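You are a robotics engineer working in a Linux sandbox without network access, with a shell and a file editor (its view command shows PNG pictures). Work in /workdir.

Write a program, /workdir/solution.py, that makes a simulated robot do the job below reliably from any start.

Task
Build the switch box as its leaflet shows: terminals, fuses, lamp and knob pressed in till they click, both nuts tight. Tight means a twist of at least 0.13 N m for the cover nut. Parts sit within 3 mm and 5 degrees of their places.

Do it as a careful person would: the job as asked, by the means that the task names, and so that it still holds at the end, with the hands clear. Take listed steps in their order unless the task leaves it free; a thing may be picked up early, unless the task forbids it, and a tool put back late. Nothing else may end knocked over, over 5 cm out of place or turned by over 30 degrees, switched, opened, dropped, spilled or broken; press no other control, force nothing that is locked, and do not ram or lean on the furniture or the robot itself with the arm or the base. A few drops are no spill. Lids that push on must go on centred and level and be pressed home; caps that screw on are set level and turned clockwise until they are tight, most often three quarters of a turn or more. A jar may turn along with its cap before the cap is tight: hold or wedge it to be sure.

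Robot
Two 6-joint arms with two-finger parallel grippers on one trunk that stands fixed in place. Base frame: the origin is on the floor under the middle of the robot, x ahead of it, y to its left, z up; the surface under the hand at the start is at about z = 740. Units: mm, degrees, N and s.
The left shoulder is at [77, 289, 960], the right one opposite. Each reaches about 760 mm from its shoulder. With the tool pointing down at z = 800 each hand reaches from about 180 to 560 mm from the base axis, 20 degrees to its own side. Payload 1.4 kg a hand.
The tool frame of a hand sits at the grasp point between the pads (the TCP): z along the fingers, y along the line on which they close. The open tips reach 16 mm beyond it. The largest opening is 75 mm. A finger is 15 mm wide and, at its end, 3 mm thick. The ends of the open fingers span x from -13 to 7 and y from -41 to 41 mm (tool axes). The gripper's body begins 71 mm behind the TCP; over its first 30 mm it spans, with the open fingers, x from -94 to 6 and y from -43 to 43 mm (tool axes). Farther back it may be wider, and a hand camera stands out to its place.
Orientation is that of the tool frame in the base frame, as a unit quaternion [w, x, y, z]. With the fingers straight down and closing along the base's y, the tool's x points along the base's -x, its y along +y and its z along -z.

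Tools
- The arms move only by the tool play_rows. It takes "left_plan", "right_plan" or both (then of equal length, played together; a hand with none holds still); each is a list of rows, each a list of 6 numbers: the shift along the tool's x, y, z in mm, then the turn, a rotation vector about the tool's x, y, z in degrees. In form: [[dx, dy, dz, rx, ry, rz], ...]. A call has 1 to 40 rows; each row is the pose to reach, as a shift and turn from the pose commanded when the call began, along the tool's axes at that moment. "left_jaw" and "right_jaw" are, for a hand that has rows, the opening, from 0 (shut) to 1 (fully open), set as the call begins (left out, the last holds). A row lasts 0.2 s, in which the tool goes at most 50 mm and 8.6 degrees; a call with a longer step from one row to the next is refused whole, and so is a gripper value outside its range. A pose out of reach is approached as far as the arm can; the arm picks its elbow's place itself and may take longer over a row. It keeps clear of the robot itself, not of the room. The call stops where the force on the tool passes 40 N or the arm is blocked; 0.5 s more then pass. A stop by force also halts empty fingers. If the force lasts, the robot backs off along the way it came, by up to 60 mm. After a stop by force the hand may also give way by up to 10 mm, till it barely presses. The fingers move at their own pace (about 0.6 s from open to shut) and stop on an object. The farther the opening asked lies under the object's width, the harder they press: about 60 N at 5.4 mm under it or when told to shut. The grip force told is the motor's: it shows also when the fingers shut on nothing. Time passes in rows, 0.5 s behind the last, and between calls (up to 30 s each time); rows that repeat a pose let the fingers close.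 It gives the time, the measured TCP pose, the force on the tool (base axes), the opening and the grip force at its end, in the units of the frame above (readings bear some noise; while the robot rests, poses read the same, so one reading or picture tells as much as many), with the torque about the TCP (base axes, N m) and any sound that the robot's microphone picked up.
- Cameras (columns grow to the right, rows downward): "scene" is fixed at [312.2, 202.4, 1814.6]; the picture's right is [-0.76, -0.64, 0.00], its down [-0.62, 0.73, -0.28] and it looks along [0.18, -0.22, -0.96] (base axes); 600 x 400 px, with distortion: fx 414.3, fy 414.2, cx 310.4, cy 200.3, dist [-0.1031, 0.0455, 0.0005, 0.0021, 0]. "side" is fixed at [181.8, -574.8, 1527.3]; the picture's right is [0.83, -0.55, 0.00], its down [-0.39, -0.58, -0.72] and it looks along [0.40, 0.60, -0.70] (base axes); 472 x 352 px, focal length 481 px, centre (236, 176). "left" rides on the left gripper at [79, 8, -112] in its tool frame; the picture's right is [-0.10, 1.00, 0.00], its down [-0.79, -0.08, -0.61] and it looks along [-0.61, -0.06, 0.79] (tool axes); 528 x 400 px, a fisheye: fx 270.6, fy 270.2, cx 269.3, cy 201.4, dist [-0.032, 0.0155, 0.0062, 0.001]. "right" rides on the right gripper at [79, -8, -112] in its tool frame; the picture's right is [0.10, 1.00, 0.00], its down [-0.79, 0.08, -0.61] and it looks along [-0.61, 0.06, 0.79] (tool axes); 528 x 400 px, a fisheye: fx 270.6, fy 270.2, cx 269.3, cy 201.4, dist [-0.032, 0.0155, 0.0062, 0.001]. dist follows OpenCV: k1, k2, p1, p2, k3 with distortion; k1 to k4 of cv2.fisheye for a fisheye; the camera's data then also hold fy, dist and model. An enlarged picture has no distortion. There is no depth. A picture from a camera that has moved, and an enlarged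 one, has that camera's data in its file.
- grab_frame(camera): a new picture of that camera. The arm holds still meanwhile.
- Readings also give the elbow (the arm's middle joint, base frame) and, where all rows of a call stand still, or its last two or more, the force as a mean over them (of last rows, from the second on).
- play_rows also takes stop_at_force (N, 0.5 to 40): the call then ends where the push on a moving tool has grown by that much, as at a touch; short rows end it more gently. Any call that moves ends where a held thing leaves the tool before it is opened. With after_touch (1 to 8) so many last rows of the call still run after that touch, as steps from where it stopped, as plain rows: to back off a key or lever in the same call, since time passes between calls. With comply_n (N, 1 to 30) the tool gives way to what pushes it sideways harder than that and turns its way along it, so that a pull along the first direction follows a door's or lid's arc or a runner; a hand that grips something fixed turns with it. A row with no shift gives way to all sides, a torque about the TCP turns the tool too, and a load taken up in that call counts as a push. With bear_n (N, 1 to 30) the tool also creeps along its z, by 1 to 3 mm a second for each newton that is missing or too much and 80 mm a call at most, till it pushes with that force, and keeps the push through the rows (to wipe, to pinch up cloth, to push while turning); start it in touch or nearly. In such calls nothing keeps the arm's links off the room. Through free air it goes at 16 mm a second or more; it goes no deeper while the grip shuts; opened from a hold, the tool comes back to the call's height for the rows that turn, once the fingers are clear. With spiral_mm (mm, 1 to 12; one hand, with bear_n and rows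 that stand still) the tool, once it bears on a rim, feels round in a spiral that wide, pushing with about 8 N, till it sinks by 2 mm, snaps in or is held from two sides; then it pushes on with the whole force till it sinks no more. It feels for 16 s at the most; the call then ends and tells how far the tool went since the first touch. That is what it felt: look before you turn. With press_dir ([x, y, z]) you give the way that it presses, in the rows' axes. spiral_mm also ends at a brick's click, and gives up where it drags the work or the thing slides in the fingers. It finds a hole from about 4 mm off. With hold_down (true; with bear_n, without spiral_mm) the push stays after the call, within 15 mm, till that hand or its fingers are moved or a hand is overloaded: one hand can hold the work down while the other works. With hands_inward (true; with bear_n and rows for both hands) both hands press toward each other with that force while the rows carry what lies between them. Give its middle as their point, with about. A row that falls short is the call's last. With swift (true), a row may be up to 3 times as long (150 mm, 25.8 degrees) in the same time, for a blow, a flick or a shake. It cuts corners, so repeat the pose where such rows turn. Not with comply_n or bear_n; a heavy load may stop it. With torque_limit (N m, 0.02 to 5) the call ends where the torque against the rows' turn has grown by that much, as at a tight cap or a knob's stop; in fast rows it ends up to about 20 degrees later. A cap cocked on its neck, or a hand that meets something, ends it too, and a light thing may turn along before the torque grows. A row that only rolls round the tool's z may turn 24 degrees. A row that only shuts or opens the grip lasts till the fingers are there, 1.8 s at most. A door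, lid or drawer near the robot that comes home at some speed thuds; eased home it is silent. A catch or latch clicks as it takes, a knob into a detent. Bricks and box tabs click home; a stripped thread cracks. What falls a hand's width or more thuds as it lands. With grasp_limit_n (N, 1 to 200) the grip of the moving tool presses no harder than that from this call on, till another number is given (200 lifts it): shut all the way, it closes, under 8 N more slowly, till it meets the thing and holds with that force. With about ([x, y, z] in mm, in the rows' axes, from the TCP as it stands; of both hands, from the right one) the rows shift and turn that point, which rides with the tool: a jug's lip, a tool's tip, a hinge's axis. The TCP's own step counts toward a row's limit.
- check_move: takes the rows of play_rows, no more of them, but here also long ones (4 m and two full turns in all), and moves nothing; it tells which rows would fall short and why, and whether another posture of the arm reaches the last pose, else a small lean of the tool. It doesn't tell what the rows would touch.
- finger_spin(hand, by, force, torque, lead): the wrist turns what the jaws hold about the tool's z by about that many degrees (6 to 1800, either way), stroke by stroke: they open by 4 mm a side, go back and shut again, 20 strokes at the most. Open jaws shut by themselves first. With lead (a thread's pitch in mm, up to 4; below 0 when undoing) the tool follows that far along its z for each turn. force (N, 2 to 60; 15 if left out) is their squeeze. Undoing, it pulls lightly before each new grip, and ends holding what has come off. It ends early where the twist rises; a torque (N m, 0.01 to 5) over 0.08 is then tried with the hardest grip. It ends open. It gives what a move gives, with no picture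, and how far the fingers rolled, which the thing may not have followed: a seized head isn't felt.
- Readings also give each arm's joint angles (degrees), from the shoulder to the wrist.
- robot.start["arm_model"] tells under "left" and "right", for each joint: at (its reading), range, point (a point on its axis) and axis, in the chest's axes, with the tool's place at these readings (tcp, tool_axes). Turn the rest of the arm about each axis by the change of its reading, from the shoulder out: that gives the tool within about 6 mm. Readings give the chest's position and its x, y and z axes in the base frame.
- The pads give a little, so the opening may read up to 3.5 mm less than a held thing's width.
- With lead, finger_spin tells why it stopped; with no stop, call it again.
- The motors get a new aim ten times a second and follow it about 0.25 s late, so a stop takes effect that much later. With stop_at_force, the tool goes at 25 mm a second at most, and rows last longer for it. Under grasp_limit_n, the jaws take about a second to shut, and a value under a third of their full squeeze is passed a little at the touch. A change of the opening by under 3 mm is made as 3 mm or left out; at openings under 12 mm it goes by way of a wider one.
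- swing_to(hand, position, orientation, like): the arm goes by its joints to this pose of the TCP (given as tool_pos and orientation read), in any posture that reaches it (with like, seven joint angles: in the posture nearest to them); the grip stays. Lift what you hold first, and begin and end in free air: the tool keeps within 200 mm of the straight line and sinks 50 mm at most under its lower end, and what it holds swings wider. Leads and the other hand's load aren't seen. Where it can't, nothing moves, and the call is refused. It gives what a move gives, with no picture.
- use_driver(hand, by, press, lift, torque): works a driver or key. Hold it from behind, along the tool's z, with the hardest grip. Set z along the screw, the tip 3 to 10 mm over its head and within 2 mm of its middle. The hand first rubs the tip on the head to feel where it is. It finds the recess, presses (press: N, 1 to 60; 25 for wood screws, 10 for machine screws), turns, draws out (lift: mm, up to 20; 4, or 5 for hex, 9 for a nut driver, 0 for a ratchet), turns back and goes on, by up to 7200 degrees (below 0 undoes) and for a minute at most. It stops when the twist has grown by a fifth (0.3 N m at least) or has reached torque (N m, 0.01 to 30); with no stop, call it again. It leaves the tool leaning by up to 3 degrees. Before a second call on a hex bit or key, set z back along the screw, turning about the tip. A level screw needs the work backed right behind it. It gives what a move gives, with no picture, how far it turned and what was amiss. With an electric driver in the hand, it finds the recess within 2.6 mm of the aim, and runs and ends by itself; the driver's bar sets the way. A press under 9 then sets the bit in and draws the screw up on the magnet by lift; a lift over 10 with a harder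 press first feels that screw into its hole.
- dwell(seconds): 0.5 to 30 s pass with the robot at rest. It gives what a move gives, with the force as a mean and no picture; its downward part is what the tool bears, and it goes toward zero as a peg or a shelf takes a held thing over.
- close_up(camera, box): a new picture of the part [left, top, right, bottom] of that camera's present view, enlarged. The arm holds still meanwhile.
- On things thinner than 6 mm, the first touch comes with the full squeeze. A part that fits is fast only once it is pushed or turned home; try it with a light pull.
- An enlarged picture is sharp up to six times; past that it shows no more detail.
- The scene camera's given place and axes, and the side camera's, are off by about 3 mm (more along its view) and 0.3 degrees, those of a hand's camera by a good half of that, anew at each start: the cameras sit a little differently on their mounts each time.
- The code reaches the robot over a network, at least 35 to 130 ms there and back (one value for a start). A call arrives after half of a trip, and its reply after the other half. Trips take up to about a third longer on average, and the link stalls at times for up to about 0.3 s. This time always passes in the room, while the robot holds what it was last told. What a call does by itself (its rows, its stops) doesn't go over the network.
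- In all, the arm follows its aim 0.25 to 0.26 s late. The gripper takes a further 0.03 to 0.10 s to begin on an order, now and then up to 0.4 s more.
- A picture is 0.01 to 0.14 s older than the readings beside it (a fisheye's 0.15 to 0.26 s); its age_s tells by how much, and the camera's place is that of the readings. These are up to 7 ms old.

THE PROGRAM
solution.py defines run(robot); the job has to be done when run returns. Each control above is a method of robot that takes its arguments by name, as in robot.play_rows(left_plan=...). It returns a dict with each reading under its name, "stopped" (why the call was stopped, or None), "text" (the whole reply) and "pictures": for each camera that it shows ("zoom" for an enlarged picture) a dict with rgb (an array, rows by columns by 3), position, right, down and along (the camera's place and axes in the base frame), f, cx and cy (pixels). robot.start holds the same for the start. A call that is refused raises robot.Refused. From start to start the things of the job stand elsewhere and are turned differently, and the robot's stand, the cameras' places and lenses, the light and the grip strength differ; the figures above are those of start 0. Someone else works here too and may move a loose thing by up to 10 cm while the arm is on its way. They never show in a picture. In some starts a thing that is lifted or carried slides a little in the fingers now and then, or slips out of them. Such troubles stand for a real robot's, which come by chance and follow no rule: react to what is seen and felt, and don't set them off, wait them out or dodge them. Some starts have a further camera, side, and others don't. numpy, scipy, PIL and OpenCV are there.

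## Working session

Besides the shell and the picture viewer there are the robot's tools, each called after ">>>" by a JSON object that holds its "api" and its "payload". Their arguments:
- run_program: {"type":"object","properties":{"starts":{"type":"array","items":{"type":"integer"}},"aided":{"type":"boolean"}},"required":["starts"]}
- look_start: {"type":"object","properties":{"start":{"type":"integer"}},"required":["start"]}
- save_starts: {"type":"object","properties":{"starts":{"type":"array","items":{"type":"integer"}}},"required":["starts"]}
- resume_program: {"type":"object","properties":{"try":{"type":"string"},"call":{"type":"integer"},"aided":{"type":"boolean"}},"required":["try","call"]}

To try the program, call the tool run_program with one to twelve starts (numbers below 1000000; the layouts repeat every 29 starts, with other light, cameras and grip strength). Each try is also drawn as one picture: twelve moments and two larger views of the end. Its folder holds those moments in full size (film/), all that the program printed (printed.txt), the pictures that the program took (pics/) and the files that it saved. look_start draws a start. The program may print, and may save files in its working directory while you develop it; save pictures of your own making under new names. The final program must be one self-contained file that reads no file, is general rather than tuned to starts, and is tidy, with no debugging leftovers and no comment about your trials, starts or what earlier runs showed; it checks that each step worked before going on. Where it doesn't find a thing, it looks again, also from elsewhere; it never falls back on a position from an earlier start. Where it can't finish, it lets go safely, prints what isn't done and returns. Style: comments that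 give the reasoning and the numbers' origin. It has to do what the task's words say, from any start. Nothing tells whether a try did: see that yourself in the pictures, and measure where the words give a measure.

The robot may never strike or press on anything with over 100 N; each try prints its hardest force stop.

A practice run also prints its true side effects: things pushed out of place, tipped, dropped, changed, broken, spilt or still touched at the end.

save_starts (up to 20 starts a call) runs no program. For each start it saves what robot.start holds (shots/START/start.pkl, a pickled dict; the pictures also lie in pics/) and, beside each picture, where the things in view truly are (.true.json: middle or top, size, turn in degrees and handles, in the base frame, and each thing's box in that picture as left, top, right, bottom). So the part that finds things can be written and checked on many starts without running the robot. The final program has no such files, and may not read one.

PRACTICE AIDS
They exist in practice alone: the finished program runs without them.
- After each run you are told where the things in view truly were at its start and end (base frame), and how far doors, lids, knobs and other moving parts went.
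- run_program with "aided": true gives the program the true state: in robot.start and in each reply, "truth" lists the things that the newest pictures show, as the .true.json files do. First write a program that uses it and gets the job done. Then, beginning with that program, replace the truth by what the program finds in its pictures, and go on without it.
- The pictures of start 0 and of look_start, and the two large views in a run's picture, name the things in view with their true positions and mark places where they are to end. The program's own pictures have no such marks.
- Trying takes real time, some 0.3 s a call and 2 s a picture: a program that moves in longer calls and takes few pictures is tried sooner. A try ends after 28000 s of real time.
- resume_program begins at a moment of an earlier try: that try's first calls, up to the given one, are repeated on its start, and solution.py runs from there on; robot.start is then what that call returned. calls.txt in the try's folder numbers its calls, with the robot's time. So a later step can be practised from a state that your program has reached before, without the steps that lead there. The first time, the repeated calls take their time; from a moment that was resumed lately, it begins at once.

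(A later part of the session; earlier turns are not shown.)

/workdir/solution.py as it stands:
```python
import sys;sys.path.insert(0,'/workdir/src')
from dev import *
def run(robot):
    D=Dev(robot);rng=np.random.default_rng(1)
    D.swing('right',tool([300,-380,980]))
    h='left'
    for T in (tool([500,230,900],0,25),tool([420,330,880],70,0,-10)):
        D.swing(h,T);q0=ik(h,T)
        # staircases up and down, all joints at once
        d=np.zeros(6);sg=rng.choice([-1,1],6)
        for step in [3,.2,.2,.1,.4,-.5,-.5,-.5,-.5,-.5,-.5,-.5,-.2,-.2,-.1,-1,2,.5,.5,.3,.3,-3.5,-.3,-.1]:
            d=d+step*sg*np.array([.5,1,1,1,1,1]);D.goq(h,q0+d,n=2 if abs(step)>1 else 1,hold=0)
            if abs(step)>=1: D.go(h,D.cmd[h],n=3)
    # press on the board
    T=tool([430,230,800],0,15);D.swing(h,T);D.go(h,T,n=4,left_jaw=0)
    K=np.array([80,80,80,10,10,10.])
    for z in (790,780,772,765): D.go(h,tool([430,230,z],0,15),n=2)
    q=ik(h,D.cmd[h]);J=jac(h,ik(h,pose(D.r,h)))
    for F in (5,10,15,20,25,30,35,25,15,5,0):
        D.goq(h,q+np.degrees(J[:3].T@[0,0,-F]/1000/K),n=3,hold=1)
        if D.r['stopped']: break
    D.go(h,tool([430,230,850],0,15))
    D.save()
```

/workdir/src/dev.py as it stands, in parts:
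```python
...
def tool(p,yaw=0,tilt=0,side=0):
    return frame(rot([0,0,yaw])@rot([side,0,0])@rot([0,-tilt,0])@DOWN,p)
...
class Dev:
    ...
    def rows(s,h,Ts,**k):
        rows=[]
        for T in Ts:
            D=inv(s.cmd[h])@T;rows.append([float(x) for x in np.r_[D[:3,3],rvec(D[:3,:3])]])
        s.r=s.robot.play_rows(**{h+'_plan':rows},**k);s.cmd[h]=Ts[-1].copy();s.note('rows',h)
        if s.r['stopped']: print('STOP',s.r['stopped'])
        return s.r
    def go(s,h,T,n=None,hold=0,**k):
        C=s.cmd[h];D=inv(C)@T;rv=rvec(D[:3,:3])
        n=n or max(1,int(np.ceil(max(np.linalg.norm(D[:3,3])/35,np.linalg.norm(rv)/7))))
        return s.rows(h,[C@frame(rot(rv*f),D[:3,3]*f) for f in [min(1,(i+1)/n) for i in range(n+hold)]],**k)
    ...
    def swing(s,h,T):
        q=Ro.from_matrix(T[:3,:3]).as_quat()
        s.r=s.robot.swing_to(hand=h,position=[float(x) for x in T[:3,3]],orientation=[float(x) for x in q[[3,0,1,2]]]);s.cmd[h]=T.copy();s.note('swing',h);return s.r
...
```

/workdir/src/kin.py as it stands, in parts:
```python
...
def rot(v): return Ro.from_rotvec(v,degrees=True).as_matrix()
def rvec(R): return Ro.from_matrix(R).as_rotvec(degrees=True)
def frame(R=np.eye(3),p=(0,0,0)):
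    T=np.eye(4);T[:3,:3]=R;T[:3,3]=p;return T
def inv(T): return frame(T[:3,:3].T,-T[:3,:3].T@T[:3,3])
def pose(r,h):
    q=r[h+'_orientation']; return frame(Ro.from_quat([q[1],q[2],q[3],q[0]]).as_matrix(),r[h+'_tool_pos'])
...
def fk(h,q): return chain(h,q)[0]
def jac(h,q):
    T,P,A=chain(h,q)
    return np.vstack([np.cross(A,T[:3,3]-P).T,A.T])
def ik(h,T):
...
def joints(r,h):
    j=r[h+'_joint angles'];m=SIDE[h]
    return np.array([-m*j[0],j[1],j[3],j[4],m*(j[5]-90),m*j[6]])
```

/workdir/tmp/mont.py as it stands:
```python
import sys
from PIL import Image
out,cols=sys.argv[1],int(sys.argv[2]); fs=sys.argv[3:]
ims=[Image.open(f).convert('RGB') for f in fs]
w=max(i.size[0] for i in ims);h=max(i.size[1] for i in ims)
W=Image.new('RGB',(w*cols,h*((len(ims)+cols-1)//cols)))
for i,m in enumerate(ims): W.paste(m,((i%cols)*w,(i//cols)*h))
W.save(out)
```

>>> {"api": "run_program", "payload": {"starts": [4], "aided": true}}

```text
start 4: the program ran to its end; ended at 75 s after 77 calls; force stops 0; side effects: none; picture: runs/009_start4/film.png
truly, at the start (base frame, mm): cable grommet middle [433.0, 115.0, 765.0], turned 141.0 degrees; cable grommet middle [484.0, 311.0, 765.0], turned -60.0 degrees; cover panel middle [606.0, 295.0, 776.0], turned -90.0 degrees; grey terminal middle [624.0, -101.0, 759.0], turned -156.0 degrees; blue terminal middle [332.0, -158.0, 747.0], turned 170.0 degrees; green terminal middle [433.0, -144.0, 759.0], turned 75.0 degrees; fuse carrier middle [556.0, -105.0, 768.0], turned -90.0 degrees; cover nut middle [389.0, 342.0, 759.0], turned -80.0 degrees; fuse carrier middle [491.0, -138.0, 761.0], turned 89.0 degrees; cover nut middle [345.0, -87.0, 751.0], turned 86.0 degrees; pilot lamp middle [556.0, -225.0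, 768.0], turned 90.0 degrees; fluted knob middle [381.0, -160.0, 760.0], turned -9.0 degrees; switch box middle [521.0, 70.0, 781.0], turned -90.0 degrees; assembly board middle [521.0, 70.0, 752.0], turned -90.0 degrees
truly, at the end (base frame, mm): cable grommet middle [433.0, 115.0, 765.0], turned 141.0 degrees; cable grommet middle [484.0, 311.0, 765.0], turned -60.0 degrees; cover panel middle [606.0, 295.0, 776.0], turned -90.0 degrees; grey terminal middle [624.0, -101.0, 759.0], turned -156.0 degrees; blue terminal middle [332.0, -158.0, 747.0], turned 170.0 degrees; green terminal middle [433.0, -144.0, 759.0], turned 75.0 degrees; fuse carrier middle [556.0, -105.0, 768.0], turned -90.0 degrees; cover nut middle [389.0, 342.0, 759.0], turned -80.0 degrees; fuse carrier middle [491.0, -138.0, 761.0], turned 89.0 degrees; cover nut middle [345.0, -87.0, 751.0], turned 86.0 degrees; pilot lamp middle [556.0, -225.0, 768.0], turned 90.0 degrees; fluted knob middle [381.0, -160.0, 760.0], turned -9.0 degrees; switch box middle [521.0, 70.0, 781.0], turned -90.0 degrees; assembly board middle [521.0, 70.0, 752.0], turned -90.0 degrees; folded work shirt middle [490.0, 596.0, 769.0], turned -89.0 degrees; folded work shirt middle [507.0, 601.0, 749.0], turned -91.0 degrees
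```

```bash
cd /workdir && cat > tmp/b1.py <<'EOF'
import sys,pickle;sys.path.insert(0,'/workdir/src')
from dev import *
log,pics=pickle.load(open('runs/009_start4/log.pkl','rb'));h='left'
X=[];Y=[]
for i,(kind,hh,cmd,r) in enumerate(log):
    if hh!=h: continue
    q=ik(h,pose(r,h));qc=ik(h,cmd[h]);J=jac(h,q);J[:3]/=1000
    tau=J.T@np.r_[r['left_force'],r['left_wrist_torque']]
    if i<32 or i>60: print(i,kind[0],np.round(q,2),np.round(qc-q,2),np.round(-tau,2),r['left_force'], r['left_tool_pos'] if i>60 else '')
    X.append(qc-q);Y.append(-tau)
X=np.radians(X);Y=np.array(Y)
for j in range(6):
    a,b=np.polyfit(X[:,j],Y[:,j],1);print(j,a,b,np.std(Y[:,j]-a*X[:,j]-b))
print(log[-2][3]['text'])
EOF
python3 tmp/b1.py
```

```text
1 s [-9.17 26.28 89.68 41.94  3.58 11.97] [-0.53  0.6   0.7  -3.89  0.5  -3.17] [-0.84  0.35  0.35  0.08 -0.15  0.  ] [0.8, 1.8, 1.0] 
2 r [-10.76  29.04  92.74  40.04   2.11   6.71] [-0.44  0.85  0.65  1.01 -1.03 -0.9 ] [-0.36  0.38  0.11 -0.05 -0.19 -0.02] [-0.5, 0.8, 0.9] 
3 r [-10.82  29.05  92.85  40.21   1.77   6.24] [-0.38  0.84  0.54  0.83 -0.68 -0.44] [ 0.33  1.    0.93  0.33  0.07 -0.  ] [0.8, -0.9, 2.2] 
4 r [-10.91  29.09  92.94  40.53   1.56   6.03] [-0.39  0.99  0.65  0.72 -0.68 -0.42] [ 0.26  0.36 -0.13 -0.28  0.07 -0.04] [-1.6, -0.4, 1.1] 
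5 r [-11.06  29.22  92.89  40.89   1.49   5.85] [-0.34  1.06  0.89  0.55 -0.81 -0.45] [-0.11  0.15 -0.   -0.06 -0.07 -0.  ] [-0.4, 0.3, 0.4] 
6 r [-11.05  29.48  92.97  41.     1.31   5.88] [-0.4   0.9   0.91  0.54 -0.73 -0.58] [-0.04  0.05 -0.01 -0.02 -0.05 -0.01] [-0.2, 0.1, 0.1] 
7 r [-11.24  29.68  93.08  41.55   0.81   5.57] [-0.41  1.1   1.21  0.4  -0.63 -0.67] [-0.11  0.77  0.68  0.23 -0.07 -0.05] [0.6, 0.0, 1.7] 
8 r [-11.27  29.83  93.01  41.72   0.91   5.71] [-0.13  0.45  0.77 -0.27 -0.23 -0.31] [ 0.2   0.45  0.47  0.18  0.05 -0.06] [0.5, -0.7, 1.0] 
9 r [-11.17  29.78  93.07  41.61   0.9    5.61] [ 0.02  0.01  0.22 -0.67  0.28  0.29] [ 0.13 -0.09 -0.22 -0.17  0.07  0.02] [-0.6, -0.1, 0.0] 
10 r [-11.04  29.71  93.12  41.16   1.     5.92] [ 0.14 -0.42 -0.33 -0.71  0.68  0.48] [-0.06  0.1   0.07 -0.01 -0.01  0.07] [0.1, 0.3, 0.3] 
11 r [-10.94  29.72  93.02  40.71   1.23   6.24] [ 0.29 -0.94 -0.73 -0.76  0.95  0.66] [ 0.27 -0.58 -0.24  0.07  0.14 -0.02] [0.5, -0.7, -1.5] 
12 r [-10.9   29.62  92.83  40.15   1.94   7.01] [ 0.5  -1.34 -1.05 -0.7   0.74  0.39] [ 0.05 -0.63 -0.52 -0.16  0.05  0.02] [-0.3, 0.0, -1.4] 
13 r [-10.6   29.27  92.22  39.81   2.69   7.71] [ 0.45 -1.49 -0.94 -0.86  0.5   0.19] [ 0.15 -0.6  -0.22  0.11  0.08  0.06] [0.7, -0.3, -1.6] 
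14 r [-10.32  29.04  91.65  39.46   2.76   7.98] [ 0.42 -1.75 -0.86 -1.02  0.92  0.43] [-0.17 -1.42 -0.97 -0.18 -0.04  0.02] [0.2, 0.4, -3.3] 
15 r [-10.33  28.87  90.96  39.2    3.22   8.22] [ 0.53 -1.79 -0.38 -0.95  0.66  0.39] [ 0.22 -0.95 -0.89 -0.32  0.14 -0.01] [-1.0, -0.3, -2.1] 
16 r [-10.09  28.73  90.79  39.04   3.32   8.53] [ 0.39 -1.85 -0.4  -1.    0.77  0.28] [ 0.31 -0.54 -0.28  0.01  0.14 -0.01] [0.3, -0.7, -1.3] 
17 r [-10.07  28.41  90.92  38.78   3.49   8.46] [ 0.42 -1.63 -0.64 -0.84  0.69  0.45] [ 0.39 -0.71 -0.4  -0.02  0.23  0.  ] [0.3, -0.8, -1.7] 
18 r [-9.63 27.52 90.3  37.93  4.2   9.2 ] [ 0.48 -1.74 -1.01 -0.98  0.98  0.71] [ 0.32 -0.56 -0.41 -0.12  0.19 -0.01] [-0.1, -0.6, -1.2] 
19 r [-9.58 27.39 90.18 37.6   4.34  9.44] [ 0.43 -1.61 -0.89 -0.65  0.84  0.46] [-0.05 -0.72 -0.55 -0.18  0.01  0.04] [0.0, 0.2, -1.5] 
20 r [-9.9  27.4  90.45 38.08  3.75  8.63] [-0.25  0.39  0.84  0.87 -0.57 -0.73] [-0.13  0.65  0.96  0.57 -0.09  0.02] [1.9, 0.0, 1.1] 
21 r [-9.93 27.52 90.31 38.43  3.66  8.46] [-0.22  0.26  0.98  0.52 -0.48 -0.55] [ 0.05  0.47  0.61  0.32 -0.03 -0.05] [1.0, -0.4, 0.9] 
22 r [-10.12  27.5   91.44  38.57   3.34   8.29] [-0.28  0.78  0.35  0.88 -0.65 -0.88] [ 0.3   0.49  0.4   0.15  0.08 -0.06] [0.0, -0.8, 1.0] 
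23 r [-10.27  27.54  92.23  38.84   2.8    7.52] [-0.38  1.24  0.06  1.11 -0.61 -0.62] [-0.39  0.66  0.44  0.09 -0.19  0.  ] [0.0, 0.8, 1.5] 
24 r [-10.45  27.81  92.14  39.42   2.41   7.21] [-0.35  1.27  0.45  0.83 -0.53 -0.61] [-0.31  0.6   0.31  0.01 -0.13 -0.01] [-0.4, 0.7, 1.4] 
25 r [-10.75  28.41  92.24  39.79   2.37   6.97] [-0.2   0.97  0.65  0.76 -0.79 -0.66] [-0.4   0.27  0.25  0.09 -0.16  0.01] [0.4, 0.8, 0.6] 
26 r [-9.38 27.81 90.26 38.11  3.98  8.77] [ 0.18 -1.93 -0.87 -1.07  1.11  1.03] [-0.02 -0.83 -0.44 -0.02  0.06  0.01] [0.7, 0.0, -1.9] 
27 r [-9.32 27.2  90.2  37.41  4.29  9.18] [ 0.12 -1.31 -0.81 -0.36  0.79  0.62] [-0.17 -0.44 -0.18  0.   -0.04  0.06] [0.7, 0.4, -0.9] 
28 r [-9.26 27.15 90.22 37.36  4.58  9.41] [ 0.21 -1.57 -1.13 -0.62  0.81  0.7 ] [-0.25 -1.14 -0.97 -0.36 -0.04  0.05] [-0.4, 0.7, -2.4] 
29 r [-9.22 27.16 89.72 37.39  4.68  9.56] [ 0.22 -1.68 -0.73 -0.74  0.8   0.65] [-0.3  -1.04 -1.03 -0.45 -0.06  0.06] [-0.9, 0.9, -2.1] 
30 s [ 13.27  21.98 103.87  45.62  -2.86  51.71] [-0.13 -1.78  0.8   1.12 -2.58  5.55] [-0.31 -0.03  0.93  0.91 -0.18 -0.09] [3.2, 1.2, -1.3] 
31 r [ 14.26  21.92 102.99  44.59  -3.21  55.08] [ 0.38  1.28 -1.32 -0.85  0.76 -0.82] [ 0.43 -0.44 -1.57 -1.15  0.19  0.1 ] [-4.3, -1.8, 0.0] 
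61 r [-11.03  29.81 109.19  25.28   2.35  10.82] [ 0.3   1.27  0.7  -1.    0.42 -0.45] [ 0.11  0.95  0.7   0.11  0.08 -0.07] [0.3, -0.5, 2.6] [433.5, 225.7, 800.3]
62 r [-11.1   31.31 109.94  23.15   2.34  10.89] [ 0.37  1.12  0.54 -0.81  0.42 -0.52] [-0.01  0.39  0.41  0.13  0.07 -0.02] [0.6, -0.1, 0.9] [433.0, 225.3, 788.8]
63 r [-11.05  32.44 110.3   21.54   2.35  10.84] [ 0.32  1.11  0.59 -0.73  0.41 -0.47] [ 0.12  0.64  0.7   0.24  0.13 -0.02] [1.1, -0.5, 1.4] [433.9, 225.5, 780.9]
64 r [-11.04  33.33 110.6   20.24   2.37  10.83] [ 0.32  1.23  0.61 -0.77  0.39 -0.46] [-0.29  0.76  0.36 -0.07 -0.05 -0.03] [-0.1, 0.7, 2.4] [434.5, 225.5, 774.7]
65 r [-10.93  34.13 111.04  20.05   2.27  10.86] [ 0.2   1.73  0.95  0.11  0.53 -0.51] [ 0.44  2.39  1.61  0.27  0.19 -0.06] [0.5, -1.3, 6.4] [429.7, 226.9, 768.1]
66 r [-11.    34.11 111.2   19.94   2.39  10.81] [ 0.27  3.04  1.56  0.92  0.45 -0.47] [-0.15  3.71  2.32  0.28 -0.04  0.02] [0.7, 0.3, 10.3] [429.1, 226.9, 767.7]
67 r [-11.01  34.21 111.23  19.92   2.37  10.82] [ 0.28  4.25  2.3   1.62  0.51 -0.49] [ 0.32  5.68  3.59  0.45  0.2  -0.08] [0.9, -1.1, 15.7] [428.6, 226.9, 767.0]
68 r [-10.97  34.38 111.11  20.09   2.31  10.79] [ 0.24  5.37  3.2   2.14  0.6  -0.48] [ 0.54  6.84  3.68  0.08  0.27 -0.12] [-1.2, -1.4, 19.9] [428.2, 227.1, 766.3]
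69 r [-10.95  34.42 111.48  19.93   2.38  10.77] [ 0.22  6.63  3.61  2.99  0.57 -0.48] [ 0.66  8.4   4.55  0.12  0.31 -0.08] [-1.2, -1.6, 24.5] [426.2, 227.8, 764.8]
70 r [-10.96  35.07 111.58  20.11   2.34  10.92] [ 0.23  7.27  4.29  3.5   0.65 -0.64] [ 0.08  9.7   5.78  0.59  0.08 -0.02] [0.9, -0.4, 27.2] [422.5, 228.2, 760.4]
71 r [-10.93  35.16 111.59  20.23   2.27  10.79] [ 0.2   8.48  5.05  4.06  0.76 -0.52] [ 0.2  11.31  6.47  0.45  0.11 -0.07] [0.2, -0.7, 32.3] [421.6, 228.5, 759.8]
72 r [-11.01  34.47 111.41  20.07   2.37  10.83] [ 0.28  6.57  3.68  2.85  0.58 -0.54] [ 0.13  8.86  4.85  0.21  0.1  -0.03] [-0.9, -0.2, 25.6] [425.9, 227.4, 764.7]
73 r [-10.98  34.3  111.11  20.06   2.34  10.8 ] [ 0.25  4.15  2.43  1.48  0.54 -0.47] [ 0.58  6.86  4.16  0.45  0.29 -0.1 ] [0.3, -1.7, 19.1] [428.6, 227.0, 766.8]
74 r [-10.92  34.19 110.93  20.22   2.25  10.86] [ 0.19  1.67  1.06 -0.05  0.55 -0.51] [ 0.35  3.4   1.83  0.06  0.2  -0.05] [-0.7, -0.8, 9.8] [429.6, 226.9, 768.1]
75 r [-10.93  34.04 110.97  20.18   2.16  10.88] [ 0.2   0.52  0.24 -0.7   0.6  -0.51] [ 0.42  0.86 -0.14 -0.43  0.18 -0.08] [-2.4, -0.8, 3.5] [429.9, 226.5, 768.9]
76 r [-10.91  25.25 105.24  33.76   2.22  10.83] [ 0.18 -0.92 -0.72  2.63  0.55 -0.46] [ 0.17 -0.5  -0.36 -0.01  0.05 -0.  ] [-0.2, -0.4, -1.5] [434.3, 226.0, 842.1]
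0 41.414808836548005 -0.04596042756280384 0.2992295183989154
1 59.29120016212199 0.32995221869391694 1.2076456067593822
2 71.00815872191365 0.09310506777844123 0.5223718354316417
3 13.066367236324494 0.04286780912271663 0.5841640879246398
4 8.381583338571028 -0.0018734313821221664 0.12050229739915079
5 -0.5819619006029453 -0.014762621571025274 0.07337634517203058
time_s: 73.9
left_tool_pos: [429.9, 226.5, 768.9]
left_orientation: [0.13, -0.002, 0.991, -0.006]
left_force: [-2.4, -0.8, 3.5]
left_wrist_torque: [0.02, -0.04, 0.05]
left_gripper_width: 0.0
left_gripper_force: 42.0
left_joint angles: [10.9, 34.1, 0.0, 111.0, 20.1, 92.2, 10.8]
left_elbow: [224.9, 268.1, 1179.0]
right_tool_pos: [301.2, -381.2, 978.7]
right_orientation: [-0.002, 0.003, 1.0, -0.005]
right_force: [1.5, -0.1, -0.1]
right_wrist_torque: [-0.03, -0.01, -0.01]
right_gripper_width: 75.0
right_gripper_force: 0.1
right_joint angles: [-15.6, 5.4, 0.0, 99.3, 75.4, 90.6, -15.3]
right_elbow: [103.0, -312.0, 1223.1]
left joints allow a turn about the tool's z of: [130.0, -110.0]
chest position: [-0.1, -0.2, 960.0]
chest axes: [[1.0, 0.0, 0.0001], [0.0, 1.0, 0.0], [-0.0001, 0.0, 1.0]]
```

```bash
cd /workdir && cat > tmp/b1.py <<'EOF'
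import sys,pickle;sys.path.insert(0,'/workdir/src')
from dev import *
log,pics=pickle.load(open('runs/009_start4/log.pkl','rb'));h='left'
E=[]
for i,(kind,hh,cmd,r) in enumerate(log):
    if hh!=h: continue
    q=joints(r,h);qc=ik(h,cmd[h]);M=pose(r,h);F=fk(h,q)
    E.append(np.r_[M[:3,3]-F[:3,3],rvec(M[:3,:3]@F[:3,:3].T)])
    if i<30 or i>60: print(i,kind[0],q,np.round(qc-q,2),E[-1])
print(np.std(E,0))
for k in range(3): print([ (l[3]['right_tool_pos'],l[3]['right_orientation'],l[3]['right_joint angles']) for l in log[3+k*9:4+k*9]])
EOF
python3 tmp/b1.py
```

```text
1 s [-9.1 26.3 89.7 41.9  3.5 11.9] [-0.6   0.58  0.69 -3.85  0.58 -3.1 ] [-0.09 -0.33  0.17  0.05 -0.01  0.03]
2 r [-10.8  29.   92.7  40.1   2.2   6.7] [-0.4   0.88  0.69  0.95 -1.12 -0.9 ] [ 0.    0.06 -0.41 -0.08  0.03  0.02]
3 r [-10.8  29.   92.8  40.2   1.8   6.2] [-0.4   0.88  0.59  0.85 -0.72 -0.4 ] [-0.45 -0.17 -0.57 -0.02  0.12  0.02]
4 r [-10.9  29.1  92.9  40.6   1.6   6. ] [-0.4   0.98  0.69  0.65 -0.72 -0.4 ] [ 0.05 -0.19 -0.08 -0.05 -0.03  0.01]
5 r [-11.   29.3  92.9  40.9   1.5   5.9] [-0.4   0.98  0.89  0.55 -0.82 -0.5 ] [ 0.1  -0.47  0.56 -0.01 -0.09 -0.11]
6 r [-11.   29.5  92.9  41.1   1.3   5.9] [-0.45  0.88  0.99  0.45 -0.72 -0.6 ] [-0.04 -0.32 -0.16  0.01 -0.04 -0.07]
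7 r [-11.2  29.6  93.1  41.5   0.8   5.6] [-0.45  1.18  1.19  0.45 -0.62 -0.7 ] [-0.26 -0.19 -0.49  0.04  0.1  -0.06]
8 r [-11.2  29.8  93.1  41.6   0.8   5.6] [-0.2   0.48  0.69 -0.15 -0.12 -0.2 ] [-0.11 -0.23  0.12  0.09  0.05  0.07]
9 r [-11.2  29.7  93.1  41.6   0.9   5.7] [ 0.05  0.08  0.19 -0.65  0.28  0.2 ] [ 0.08  0.29 -0.37  0.04  0.05 -0.06]
10 r [-11.   29.7  93.1  41.2   1.    5.9] [ 0.1  -0.42 -0.31 -0.75  0.68  0.5 ] [-0.02 -0.33 -0.13 -0.01 -0.01 -0.02]
11 r [-10.9  29.7  93.1  40.6   1.2   6.3] [ 0.25 -0.92 -0.81 -0.65  0.98  0.6 ] [-0.04 -0.12  0.21  0.05  0.03 -0.08]
12 r [-10.9  29.6  92.8  40.2   1.9   7. ] [ 0.5  -1.32 -1.01 -0.75  0.78  0.4 ] [ 0.02  0.1  -0.28  0.04 -0.    0.02]
13 r [-10.6  29.3  92.2  39.8   2.7   7.6] [ 0.45 -1.52 -0.91 -0.85  0.48  0.3 ] [-0.12 -0.07  0.11 -0.05  0.    0.11]
14 r [-10.3  29.1  91.6  39.5   2.8   7.9] [ 0.4  -1.82 -0.81 -1.05  0.88  0.5 ] [-0.06 -0.34  0.26 -0.07 -0.05  0.04]
15 r [-10.3  28.8  91.   39.1   3.2   8.2] [ 0.5  -1.72 -0.41 -0.85  0.68  0.4 ] [-0.33 -0.1  -0.4   0.04  0.13 -0.  ]
16 r [-10.1  28.7  90.9  39.    3.3   8.5] [ 0.4  -1.82 -0.51 -0.95  0.78  0.3 ] [ 0.39  0.04  0.28 -0.   -0.04  0.04]
17 r [-10.1  28.4  90.8  38.8   3.5   8.5] [ 0.45 -1.62 -0.51 -0.85  0.68  0.4 ] [-0.55  0.38 -0.69  0.03  0.12 -0.01]
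18 r [-9.6 27.5 90.3 37.9  4.2  9.2] [ 0.45 -1.72 -1.01 -0.95  0.98  0.7 ] [-0.15 -0.22 -0.13  0.01  0.04 -0.03]
19 r [-9.6 27.4 90.2 37.6  4.3  9.5] [ 0.45 -1.62 -0.91 -0.65  0.88  0.4 ] [ 0.16  0.33  0.16  0.06 -0.03 -0.01]
20 r [-9.9 27.5 90.3 38.3  3.8  8.6] [-0.25  0.28  0.99  0.65 -0.62 -0.7 ] [ 0.23 -0.22  0.2  -0.09 -0.17  0.01]
21 r [-9.9 27.5 90.3 38.4  3.6  8.4] [-0.25  0.28  0.99  0.55 -0.42 -0.5 ] [-0.17 -0.07 -0.18  0.04  0.04  0.05]
22 r [-10.1  27.5  91.4  38.5   3.3   8.2] [-0.3   0.78  0.39  0.95 -0.62 -0.8 ] [-0.46 -0.02 -0.23  0.02  0.09  0.07]
23 r [-10.2  27.5  92.2  38.9   2.7   7.4] [-0.45  1.28  0.09  1.05 -0.52 -0.5 ] [ 0.01 -0.32 -0.37  0.04 -0.01  0.08]
24 r [-10.4  27.8  92.2  39.3   2.4   7.1] [-0.4   1.28  0.39  0.95 -0.52 -0.5 ] [-0.25 -0.39  0.11 -0.01  0.07  0.06]
25 r [-10.7  28.4  92.2  39.8   2.3   6.9] [-0.25  0.98  0.69  0.75 -0.72 -0.6 ] [-0.22 -0.19 -0.25  0.05  0.03  0.04]
26 r [-9.4 27.9 90.2 38.2  3.9  8.8] [ 0.2  -2.02 -0.81 -1.15  1.18  1.  ] [ 0.2   0.4   0.43  0.06 -0.12  0.03]
27 r [-9.3 27.2 90.2 37.5  4.3  9.3] [ 0.1  -1.32 -0.81 -0.45  0.78  0.5 ] [ 0.38 -0.14  0.16  0.02 -0.1  -0.13]
28 r [-9.3 27.2 90.1 37.4  4.7  9.5] [ 0.25 -1.62 -1.01 -0.65  0.68  0.6 ] [-0.41  0.12 -0.22 -0.07  0.05 -0.09]
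29 r [-9.2 27.2 89.7 37.4  4.7  9.6] [ 0.2  -1.72 -0.71 -0.75  0.78  0.6 ] [-0.05 -0.15  0.21 -0.   -0.03 -0.06]
61 r [-11.   29.8 109.3  25.1   2.3  10.9] [ 0.27  1.28  0.58 -0.81  0.46 -0.53] [-0.06 -0.02  0.29  0.08  0.07 -0.09]
62 r [-11.1  31.3 109.9  23.2   2.3  10.9] [ 0.37  1.13  0.58 -0.86  0.46 -0.53] [-0.06  0.16 -0.18  0.04 -0.01  0.01]
63 r [-11.   32.4 110.3  21.6   2.3  10.9] [ 0.27  1.15  0.59 -0.79  0.46 -0.53] [ 0.08 -0.17 -0.25  0.06 -0.03 -0.09]
64 r [-11.   33.3 110.5  20.3   2.3  10.9] [ 0.27  1.26  0.71 -0.82  0.46 -0.53] [-0.55  0.07 -0.55  0.1   0.06 -0.09]
65 r [-11.   34.1 111.1  20.    2.3  10.9] [ 0.27  1.76  0.88  0.17  0.5  -0.54] [ 0.17  0.4  -0.01 -0.01  0.03  0.03]
66 r [-11.   34.2 111.1  20.    2.3  10.9] [ 0.27  2.96  1.66  0.85  0.54 -0.56] [-0.1   0.34  0.21  0.1  -0.07 -0.07]
67 r [-11.   34.3 111.1  20.    2.3  10.9] [ 0.27  4.15  2.44  1.54  0.58 -0.58] [-0.27  0.27  0.13  0.08 -0.05 -0.07]
68 r [-11.   34.4 111.1  20.1   2.3  10.8] [ 0.27  5.35  3.21  2.13  0.61 -0.49] [ 0.08  0.25  0.09  0.01 -0.02  0.03]
69 r [-10.9  34.5 111.3  20.1   2.3  10.8] [ 0.17  6.54  3.79  2.82  0.65 -0.51] [-0.3  -0.03 -0.08  0.07 -0.09 -0.06]
70 r [-11.   35.1 111.5  20.2   2.4  10.8] [ 0.27  7.24  4.37  3.41  0.59 -0.52] [-0.07 -0.03 -0.07 -0.1  -0.03  0.14]
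71 r [-11.   35.2 111.5  20.3   2.4  10.8] [ 0.27  8.43  5.14  3.99  0.63 -0.54] [-0.21  0.13 -0.04 -0.12  0.    0.03]
72 r [-11.   34.5 111.4  20.1   2.4  10.8] [ 0.27  6.54  3.69  2.82  0.55 -0.51] [ 0.18 -0.21  0.18 -0.04 -0.05  0.02]
73 r [-11.   34.3 111.1  20.    2.3  10.8] [ 0.27  4.15  2.44  1.54  0.58 -0.48] [-0.27  0.29 -0.07  0.05  0.06  0.03]
74 r [-11.   34.1 111.   20.1   2.3  10.8] [ 0.27  1.76  0.98  0.07  0.5  -0.44] [-0.21  0.38 -0.34 -0.04  0.15  0.13]
75 r [-10.9  34.1 111.   20.1   2.2  10.8] [ 0.17  0.46  0.21 -0.62  0.56 -0.43] [ 0.01 -0.38  0.46 -0.06 -0.    0.04]
76 r [-10.9  25.3 105.1  33.9   2.2  10.8] [ 0.17 -0.97 -0.57  2.5   0.56 -0.43] [-0.22  0.01 -0.26 -0.   -0.04  0.03]
[0.23 0.22 0.27 0.06 0.07 0.06]
[([303.7, -381.8, 979.3], [0.0, 0.003, 1.0, -0.006], [-15.5, 5.7, 0.0, 98.8, 75.4, 90.7, -15.2])]
[([303.2, -381.7, 979.1], [-0.001, 0.003, 1.0, -0.006], [-15.5, 5.7, 0.0, 98.9, 75.4, 90.7, -15.2])]
[([302.9, -381.7, 978.9], [-0.002, 0.003, 1.0, -0.006], [-15.5, 5.6, 0.0, 99.0, 75.4, 90.7, -15.2])]
```

```bash
cd /workdir
cat > exp/e6.py <<'EOF'
import sys;sys.path.insert(0,'/workdir/src')
from dev import *
UP_=np.array([.3,1.15,.6,.75,.6,.55]);DN=np.array([.33,1.45,.85,.8,.65,.55])
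def run(robot):
    D=Dev(robot);rng=np.random.default_rng(1);out=[]
    D.swing('right',tool([300,-380,980]))
    h='left';T=tool([530,130,900],0,28)
    D.swing(h,T);q0=ik(h,T);D.go(h,T,n=3)
    rd=lambda:(joints(D.r,h)+ik(h,pose(D.r,h)))/2
    for strat in 'ABCDEF':
        for k in range(14):
            q=rd();d=rng.uniform(-.6,.6,6)*[.5,1,1,1,1,1]+(q0-q)*.1;g=q+d;s=np.sign(d) if strat in 'AE' else np.array([1,1,1,-1,1,1.])
            L=lambda s:np.where(s>0,UP_,-DN);b=np.array([.4,.8,.8,.8,.8,.8])
            if strat=='A': qs=[g+L(s)]*2
            if strat=='E': qs=[g+L(s)+s*np.array([.1,.4,.3,.3,.3,.3])]+[g+L(s)]*2
            if strat=='B': qs=[g-s*b+L(-s)]*2+[g-s*b/2+L(s)]+[g+L(s)]*2
            if strat=='D': qs=[g-s*b+L(-s)]*2+[g+L(s)]*3
            if strat=='F': qs=[g-s*b*1.5+L(-s)]*2+[g-s*b*f+L(s) for f in(.8,.45,.15,0,0)]
            if strat=='C': qs=[g+L(s*m)*a+s*m*b*c for m,a,c in[(1,1,1),(-1,1,1),(1,1,.7),(-1,1,.5),(1,1,.3),(-1,1,.15),(1,1,0),(-1,.8,0),(1,.6,0),(1,0,0)]]
            D.rows(h,[fk(h,x) for x in qs]);out.append((strat,d,s,rd()-g))
    pickle.dump(out,open('out.pkl','wb'))
    for st in 'ABCDEF':
        e=np.array([o[3]*o[2] for o in out if o[0]==st]);print(st,e.mean(0),e.std(0))
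EOF
cp exp/e6.py solution.py
```

```text
(no output)
```

>>> {"api": "run_program", "payload": {"starts": [4,1], "aided": true}}

```text
start 4: the program crashed; ended at 40 s after 32 calls; force stops 0; side effects: none; picture: runs/010_start4/film.png
truly, at the start (base frame, mm): cable grommet middle [433.0, 115.0, 765.0], turned 141.0 degrees; cable grommet middle [484.0, 311.0, 765.0], turned -60.0 degrees; cover panel middle [606.0, 295.0, 776.0], turned -90.0 degrees; grey terminal middle [624.0, -101.0, 759.0], turned -156.0 degrees; blue terminal middle [332.0, -158.0, 747.0], turned 170.0 degrees; green terminal middle [433.0, -144.0, 759.0], turned 75.0 degrees; fuse carrier middle [556.0, -105.0, 768.0], turned -90.0 degrees; cover nut middle [389.0, 342.0, 759.0], turned -80.0 degrees; fuse carrier middle [491.0, -138.0, 761.0], turned 89.0 degrees; cover nut middle [345.0, -87.0, 751.0], turned 86.0 degrees; pilot lamp middle [556.0, -225.0, 768.0], turned 90.0 degrees; fluted knob middle [381.0, -160.0, 760.0], turned -9.0 degrees; switch box middle [521.0, 70.0, 781.0], turned -90.0 degrees; assembly board middle [521.0, 70.0, 752.0], turned -90.0 degrees
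truly, at the end (base frame, mm): cable grommet middle [433.0, 115.0, 765.0], turned 141.0 degrees; cable grommet middle [484.0, 311.0, 765.0], turned -60.0 degrees; cover panel middle [606.0, 295.0, 776.0], turned -90.0 degrees; grey terminal middle [624.0, -101.0, 759.0], turned -156.0 degrees; blue terminal middle [332.0, -158.0, 747.0], turned 170.0 degrees; green terminal middle [433.0, -144.0, 759.0], turned 75.0 degrees; fuse carrier middle [556.0, -105.0, 768.0], turned -90.0 degrees; cover nut middle [389.0, 342.0, 759.0], turned -80.0 degrees; fuse carrier middle [491.0, -138.0, 761.0], turned 89.0 degrees; cover nut middle [345.0, -87.0, 751.0], turned 86.0 degrees; pilot lamp middle [556.0, -225.0, 768.0], turned 90.0 degrees; fluted knob middle [381.0, -160.0, 760.0], turned -9.0 degrees; switch box middle [521.0, 70.0, 781.0], turned -90.0 degrees; assembly board middle [521.0, 70.0, 752.0], turned -90.0 degrees; switch box leaflet middle [825.0, 99.0, 873.0], turned -90.0 degrees
Traceback (most recent call last):
  File "solution.py", line 20, in run
    D.rows(h,[fk(h,x) for x in qs]);out.append((strat,d,s,rd()-g))
    ~~~~~~^^^^^^^^^^^^^^^^^^^^^^^^^
  File "/workdir/src/dev.py", line 20, in rows
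    s.r=s.robot.play_rows(**{h+'_plan':rows},**k);s.cmd[h]=Ts[-1].copy();s.note('rows',h)
        ~~~~~~~~~~~~~~~~~^^^^^^^^^^^^^^^^^^^^^^^^
Refused: row 2 steps farther than a row can; nothing moved

start 1: the program crashed; ended at 39 s after 32 calls; force stops 0; side effects: none; picture: runs/010_start1/film.png
truly, at the start (base frame, mm): cable grommet middle [494.0, 218.0, 765.0], turned -111.0 degrees; cable grommet middle [487.0, -108.0, 765.0], turned 166.0 degrees; cover panel middle [606.0, 245.0, 776.0], turned -90.0 degrees; grey terminal middle [640.0, -177.0, 759.0], turned 62.0 degrees; blue terminal middle [546.0, -185.0, 759.0], turned 94.0 degrees; green terminal middle [422.0, -142.0, 759.0], turned -159.0 degrees; fuse carrier middle [585.0, -126.0, 761.0], turned 180.0 degrees; cover nut middle [463.0, 361.0, 750.0], turned 178.0 degrees; fuse carrier middle [556.0, -215.0, 768.0], turned -90.0 degrees; cover nut middle [332.0, -143.0, 747.0], turned 8.0 degrees; pilot lamp middle [556.0, -275.0, 768.0], turned 90.0 degrees; fluted knob middle [434.0, -205.0, 760.0], turned -173.0 degrees; switch box middle [521.0, 20.0, 781.0], turned -90.0 degrees; assembly board middle [521.0, 20.0, 752.0], turned -90.0 degrees
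truly, at the end (base frame, mm): cable grommet middle [494.0, 218.0, 765.0], turned -111.0 degrees; cable grommet middle [487.0, -108.0, 765.0], turned 166.0 degrees; cover panel middle [606.0, 245.0, 776.0], turned -90.0 degrees; grey terminal middle [640.0, -177.0, 759.0], turned 62.0 degrees; blue terminal middle [546.0, -185.0, 759.0], turned 94.0 degrees; green terminal middle [422.0, -142.0, 759.0], turned -159.0 degrees; fuse carrier middle [585.0, -126.0, 761.0], turned 180.0 degrees; cover nut middle [463.0, 361.0, 750.0], turned 178.0 degrees; fuse carrier middle [556.0, -215.0, 768.0], turned -90.0 degrees; cover nut middle [332.0, -143.0, 747.0], turned 8.0 degrees; pilot lamp middle [556.0, -275.0, 768.0], turned 90.0 degrees; fluted knob middle [434.0, -205.0, 760.0], turned -173.0 degrees; switch box middle [521.0, 20.0, 781.0], turned -90.0 degrees; assembly board middle [521.0, 20.0, 752.0], turned -90.0 degrees; switch box leaflet middle [829.0, -10.0, 873.0], turned -94.0 degrees; folded work shirt middle [490.0, 546.0, 769.0], turned -89.0 degrees
Traceback (most recent call last):
  File "solution.py", line 20, in run
    D.rows(h,[fk(h,x) for x in qs]);out.append((strat,d,s,rd()-g))
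    ~~~~~~^^^^^^^^^^^^^^^^^^^^^^^^^
  File "/workdir/src/dev.py", line 20, in rows
    s.r=s.robot.play_rows(**{h+'_plan':rows},**k);s.cmd[h]=Ts[-1].copy();s.note('rows',h)
        ~~~~~~~~~~~~~~~~~^^^^^^^^^^^^^^^^^^^^^^^^
Refused: row 2 steps farther than a row can; nothing moved
```

```bash
cd /workdir && python3 - <<'EOF'
s=open('src/dev.py').read()
s=s.replace("""        rows=[]
        for T in Ts:
""","""        rows=[];fine=[];P=s.cmd[h]
        for T in Ts:
            D=inv(P)@T;rv=rvec(D[:3,:3]);n=int(max(np.linalg.norm(D[:3,3])/48,np.linalg.norm(rv)/8.3))+1
            fine+=[P@frame(rot(rv*(i+1)/n),D[:3,3]*(i+1)/n) for i in range(n)];P=T
        for T in fine:
""")
open('src/dev.py','w').write(s)
EOF
```

```text
(no output)
```

>>> {"api": "run_program", "payload": {"starts": [4], "aided": true}}

```text
start 4: the program ran to its end; ended at 148 s after 87 calls; force stops 0; side effects: none; picture: runs/011_start4/film.png
truly, at the start (base frame, mm): cable grommet middle [433.0, 115.0, 765.0], turned 141.0 degrees; cable grommet middle [484.0, 311.0, 765.0], turned -60.0 degrees; cover panel middle [606.0, 295.0, 776.0], turned -90.0 degrees; grey terminal middle [624.0, -101.0, 759.0], turned -156.0 degrees; blue terminal middle [332.0, -158.0, 747.0], turned 170.0 degrees; green terminal middle [433.0, -144.0, 759.0], turned 75.0 degrees; fuse carrier middle [556.0, -105.0, 768.0], turned -90.0 degrees; cover nut middle [389.0, 342.0, 759.0], turned -80.0 degrees; fuse carrier middle [491.0, -138.0, 761.0], turned 89.0 degrees; cover nut middle [345.0, -87.0, 751.0], turned 86.0 degrees; pilot lamp middle [556.0, -225.0, 768.0], turned 90.0 degrees; fluted knob middle [381.0, -160.0, 760.0], turned -9.0 degrees; switch box middle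 [521.0, 70.0, 781.0], turned -90.0 degrees; assembly board middle [521.0, 70.0, 752.0], turned -90.0 degrees
truly, at the end (base frame, mm): cable grommet middle [433.0, 115.0, 765.0], turned 141.0 degrees; cable grommet middle [484.0, 311.0, 765.0], turned -60.0 degrees; cover panel middle [606.0, 295.0, 776.0], turned -90.0 degrees; grey terminal middle [624.0, -101.0, 759.0], turned -156.0 degrees; blue terminal middle [332.0, -158.0, 747.0], turned 170.0 degrees; green terminal middle [433.0, -144.0, 759.0], turned 75.0 degrees; fuse carrier middle [556.0, -105.0, 768.0], turned -90.0 degrees; cover nut middle [389.0, 342.0, 759.0], turned -80.0 degrees; fuse carrier middle [491.0, -138.0, 761.0], turned 89.0 degrees; cover nut middle [345.0, -87.0, 751.0], turned 86.0 degrees; pilot lamp middle [556.0, -225.0, 768.0], turned 90.0 degrees; fluted knob middle [381.0, -160.0, 760.0], turned -9.0 degrees; switch box middle [521.0, 70.0, 781.0], turned -90.0 degrees; assembly board middle [521.0, 70.0, 752.0], turned -90.0 degrees; switch box leaflet middle [825.0, 99.0, 873.0], turned -90.0 degrees
A [ 0.13 -0.09 -0.13  0.02 -0.07  0.05] [0.16 0.3  0.24 0.42 0.16 0.22]
B [-0.08 -0.09  0.1   0.15 -0.1   0.03] [0.07 0.29 0.32 0.27 0.1  0.11]
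C [-0.08  0.01  0.33  0.13 -0.05 -0.02] [0.07 0.24 0.14 0.14 0.12 0.09]
D [-0.06 -0.09  0.1   0.12 -0.    0.09] [0.13 0.24 0.56 0.4  0.16 0.15]
E [0.12 0.08 0.03 0.21 0.11 0.15] [0.1  0.16 0.2  0.23 0.09 0.09]
F [-0.05 -0.21  0.1   0.26 -0.13  0.11] [0.07 0.15 0.27 0.19 0.12 0.1 ]
```

```bash
cd /workdir && cat > tmp/b2.py <<'EOF'
import json,glob,collections,numpy as np
job={'assembly board','switch box','cover panel','cable grommet','cover nut','fuse carrier','pilot lamp','fluted knob','grey terminal','blue terminal','green terminal'}
O=collections.defaultdict(set);R=collections.defaultdict(list)
for i in range(29):
    th=[t for f in glob.glob(f'shots/{i}/pics/*.true.json') for t in json.load(open(f))['things']]
    by=[t for t in th if t['name']=='switch box'][0]['centre'][1]
    for t in th:
        c=t['centre']
        if t['name'] not in job: O[t['name']].add((c[0],c[1]-by,c[2],*t['size'],t['yaw']))
        else: R[t['name']].append((c[0]-521,c[1]-by,c[2]))
for k,v in O.items(): v=np.array(list(v));print(k,len(v),v.min(0),v.max(0))
for k,v in R.items(): v=np.array(v);print(k,v.min(0),v.max(0))
EOF
python3 tmp/b2.py; python3 tmp/mont.py tmp/m.png 3 shots/{2,5,10,17,26,27}/pics/000_scene.png; python3 - <<'EOF'
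import pickle
s=pickle.load(open('/workdir/shots/4/start.pkl','rb'));print(s.keys());print(s['arm_model']['left']);p=s['pictures']['left'];print({k:v for k,v in p.items() if k!='rgb'})
EOF
```

```text
dict_keys(['stopped', 'text', 'time_s', 'left_tool_pos', 'left_orientation', 'left_force', 'left_wrist_torque', 'left_gripper_width', 'left_gripper_force', 'left_joint angles', 'left_elbow', 'right_tool_pos', 'right_orientation', 'right_force', 'right_wrist_torque', 'right_gripper_width', 'right_gripper_force', 'right_joint angles', 'right_elbow', 'chest position', 'chest axes', 'pictures', 'arm_model'])
{'at': [40.94, 10.09, 0.01, 89.5, 80.17, 89.44, 40.43], 'range': [[-148.0, 173.0], [-88.0, 118.0], [0.0, 0.0], [2.0, 175.0], [-88.0, 88.0], [2.0, 178.0], [-118.0, 118.0]], 'point': [[60.0, 300.0, -40.9], [75.1, 286.9, 0.0], [75.1, 286.9, 0.0], [110.0, 256.6, 259.9], [300.0, 91.7, 278.3], [330.1, 65.7, 204.4], [300.2, 91.2, 169.0]], 'axis': [[0.0, 0.0, -1.0], [0.6553, 0.7554, 0.0], [0.0, 0.0, 0.0], [0.6553, 0.7554, 0.0], [0.6553, 0.7554, 0.0], [0.7554, -0.6553, 0.0041], [0.0032, 0.01, 0.9999]], 'slides': [False, False, False, False, False, False, False], 'tcp': [255.8, 90.3, 38.1], 'tool_axes': [[-1.0, 0.009, 0.0031], [0.009, 0.9999, -0.0101], [-0.0032, -0.01, -0.9999]]}
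{'position': array([ 176.3,  100.6, 1109.7]), 'right': array([ 0.1061,  0.9943, -0.0101]), 'down': array([ 0.7871, -0.0777,  0.612 ]), 'along': array([ 0.6078, -0.0729, -0.7907]), 'f': 270.6, 'cx': 269.3, 'cy': 201.4, 'fy': 270.2, 'dist': array([-0.032 ,  0.0155,  0.0062,  0.001 ]), 'model': 'fisheye', 'age_s': 0.232}Traceback (most recent call last):
  File "/workdir/tmp/b2.py", line 9, in <module>
    if t['name'] not in job: O[t['name']].add((c[0],c[1]-by,c[2],*t['size'],t['yaw']))
                                                                  ~^^^^^^^^
KeyError: 'size'
```

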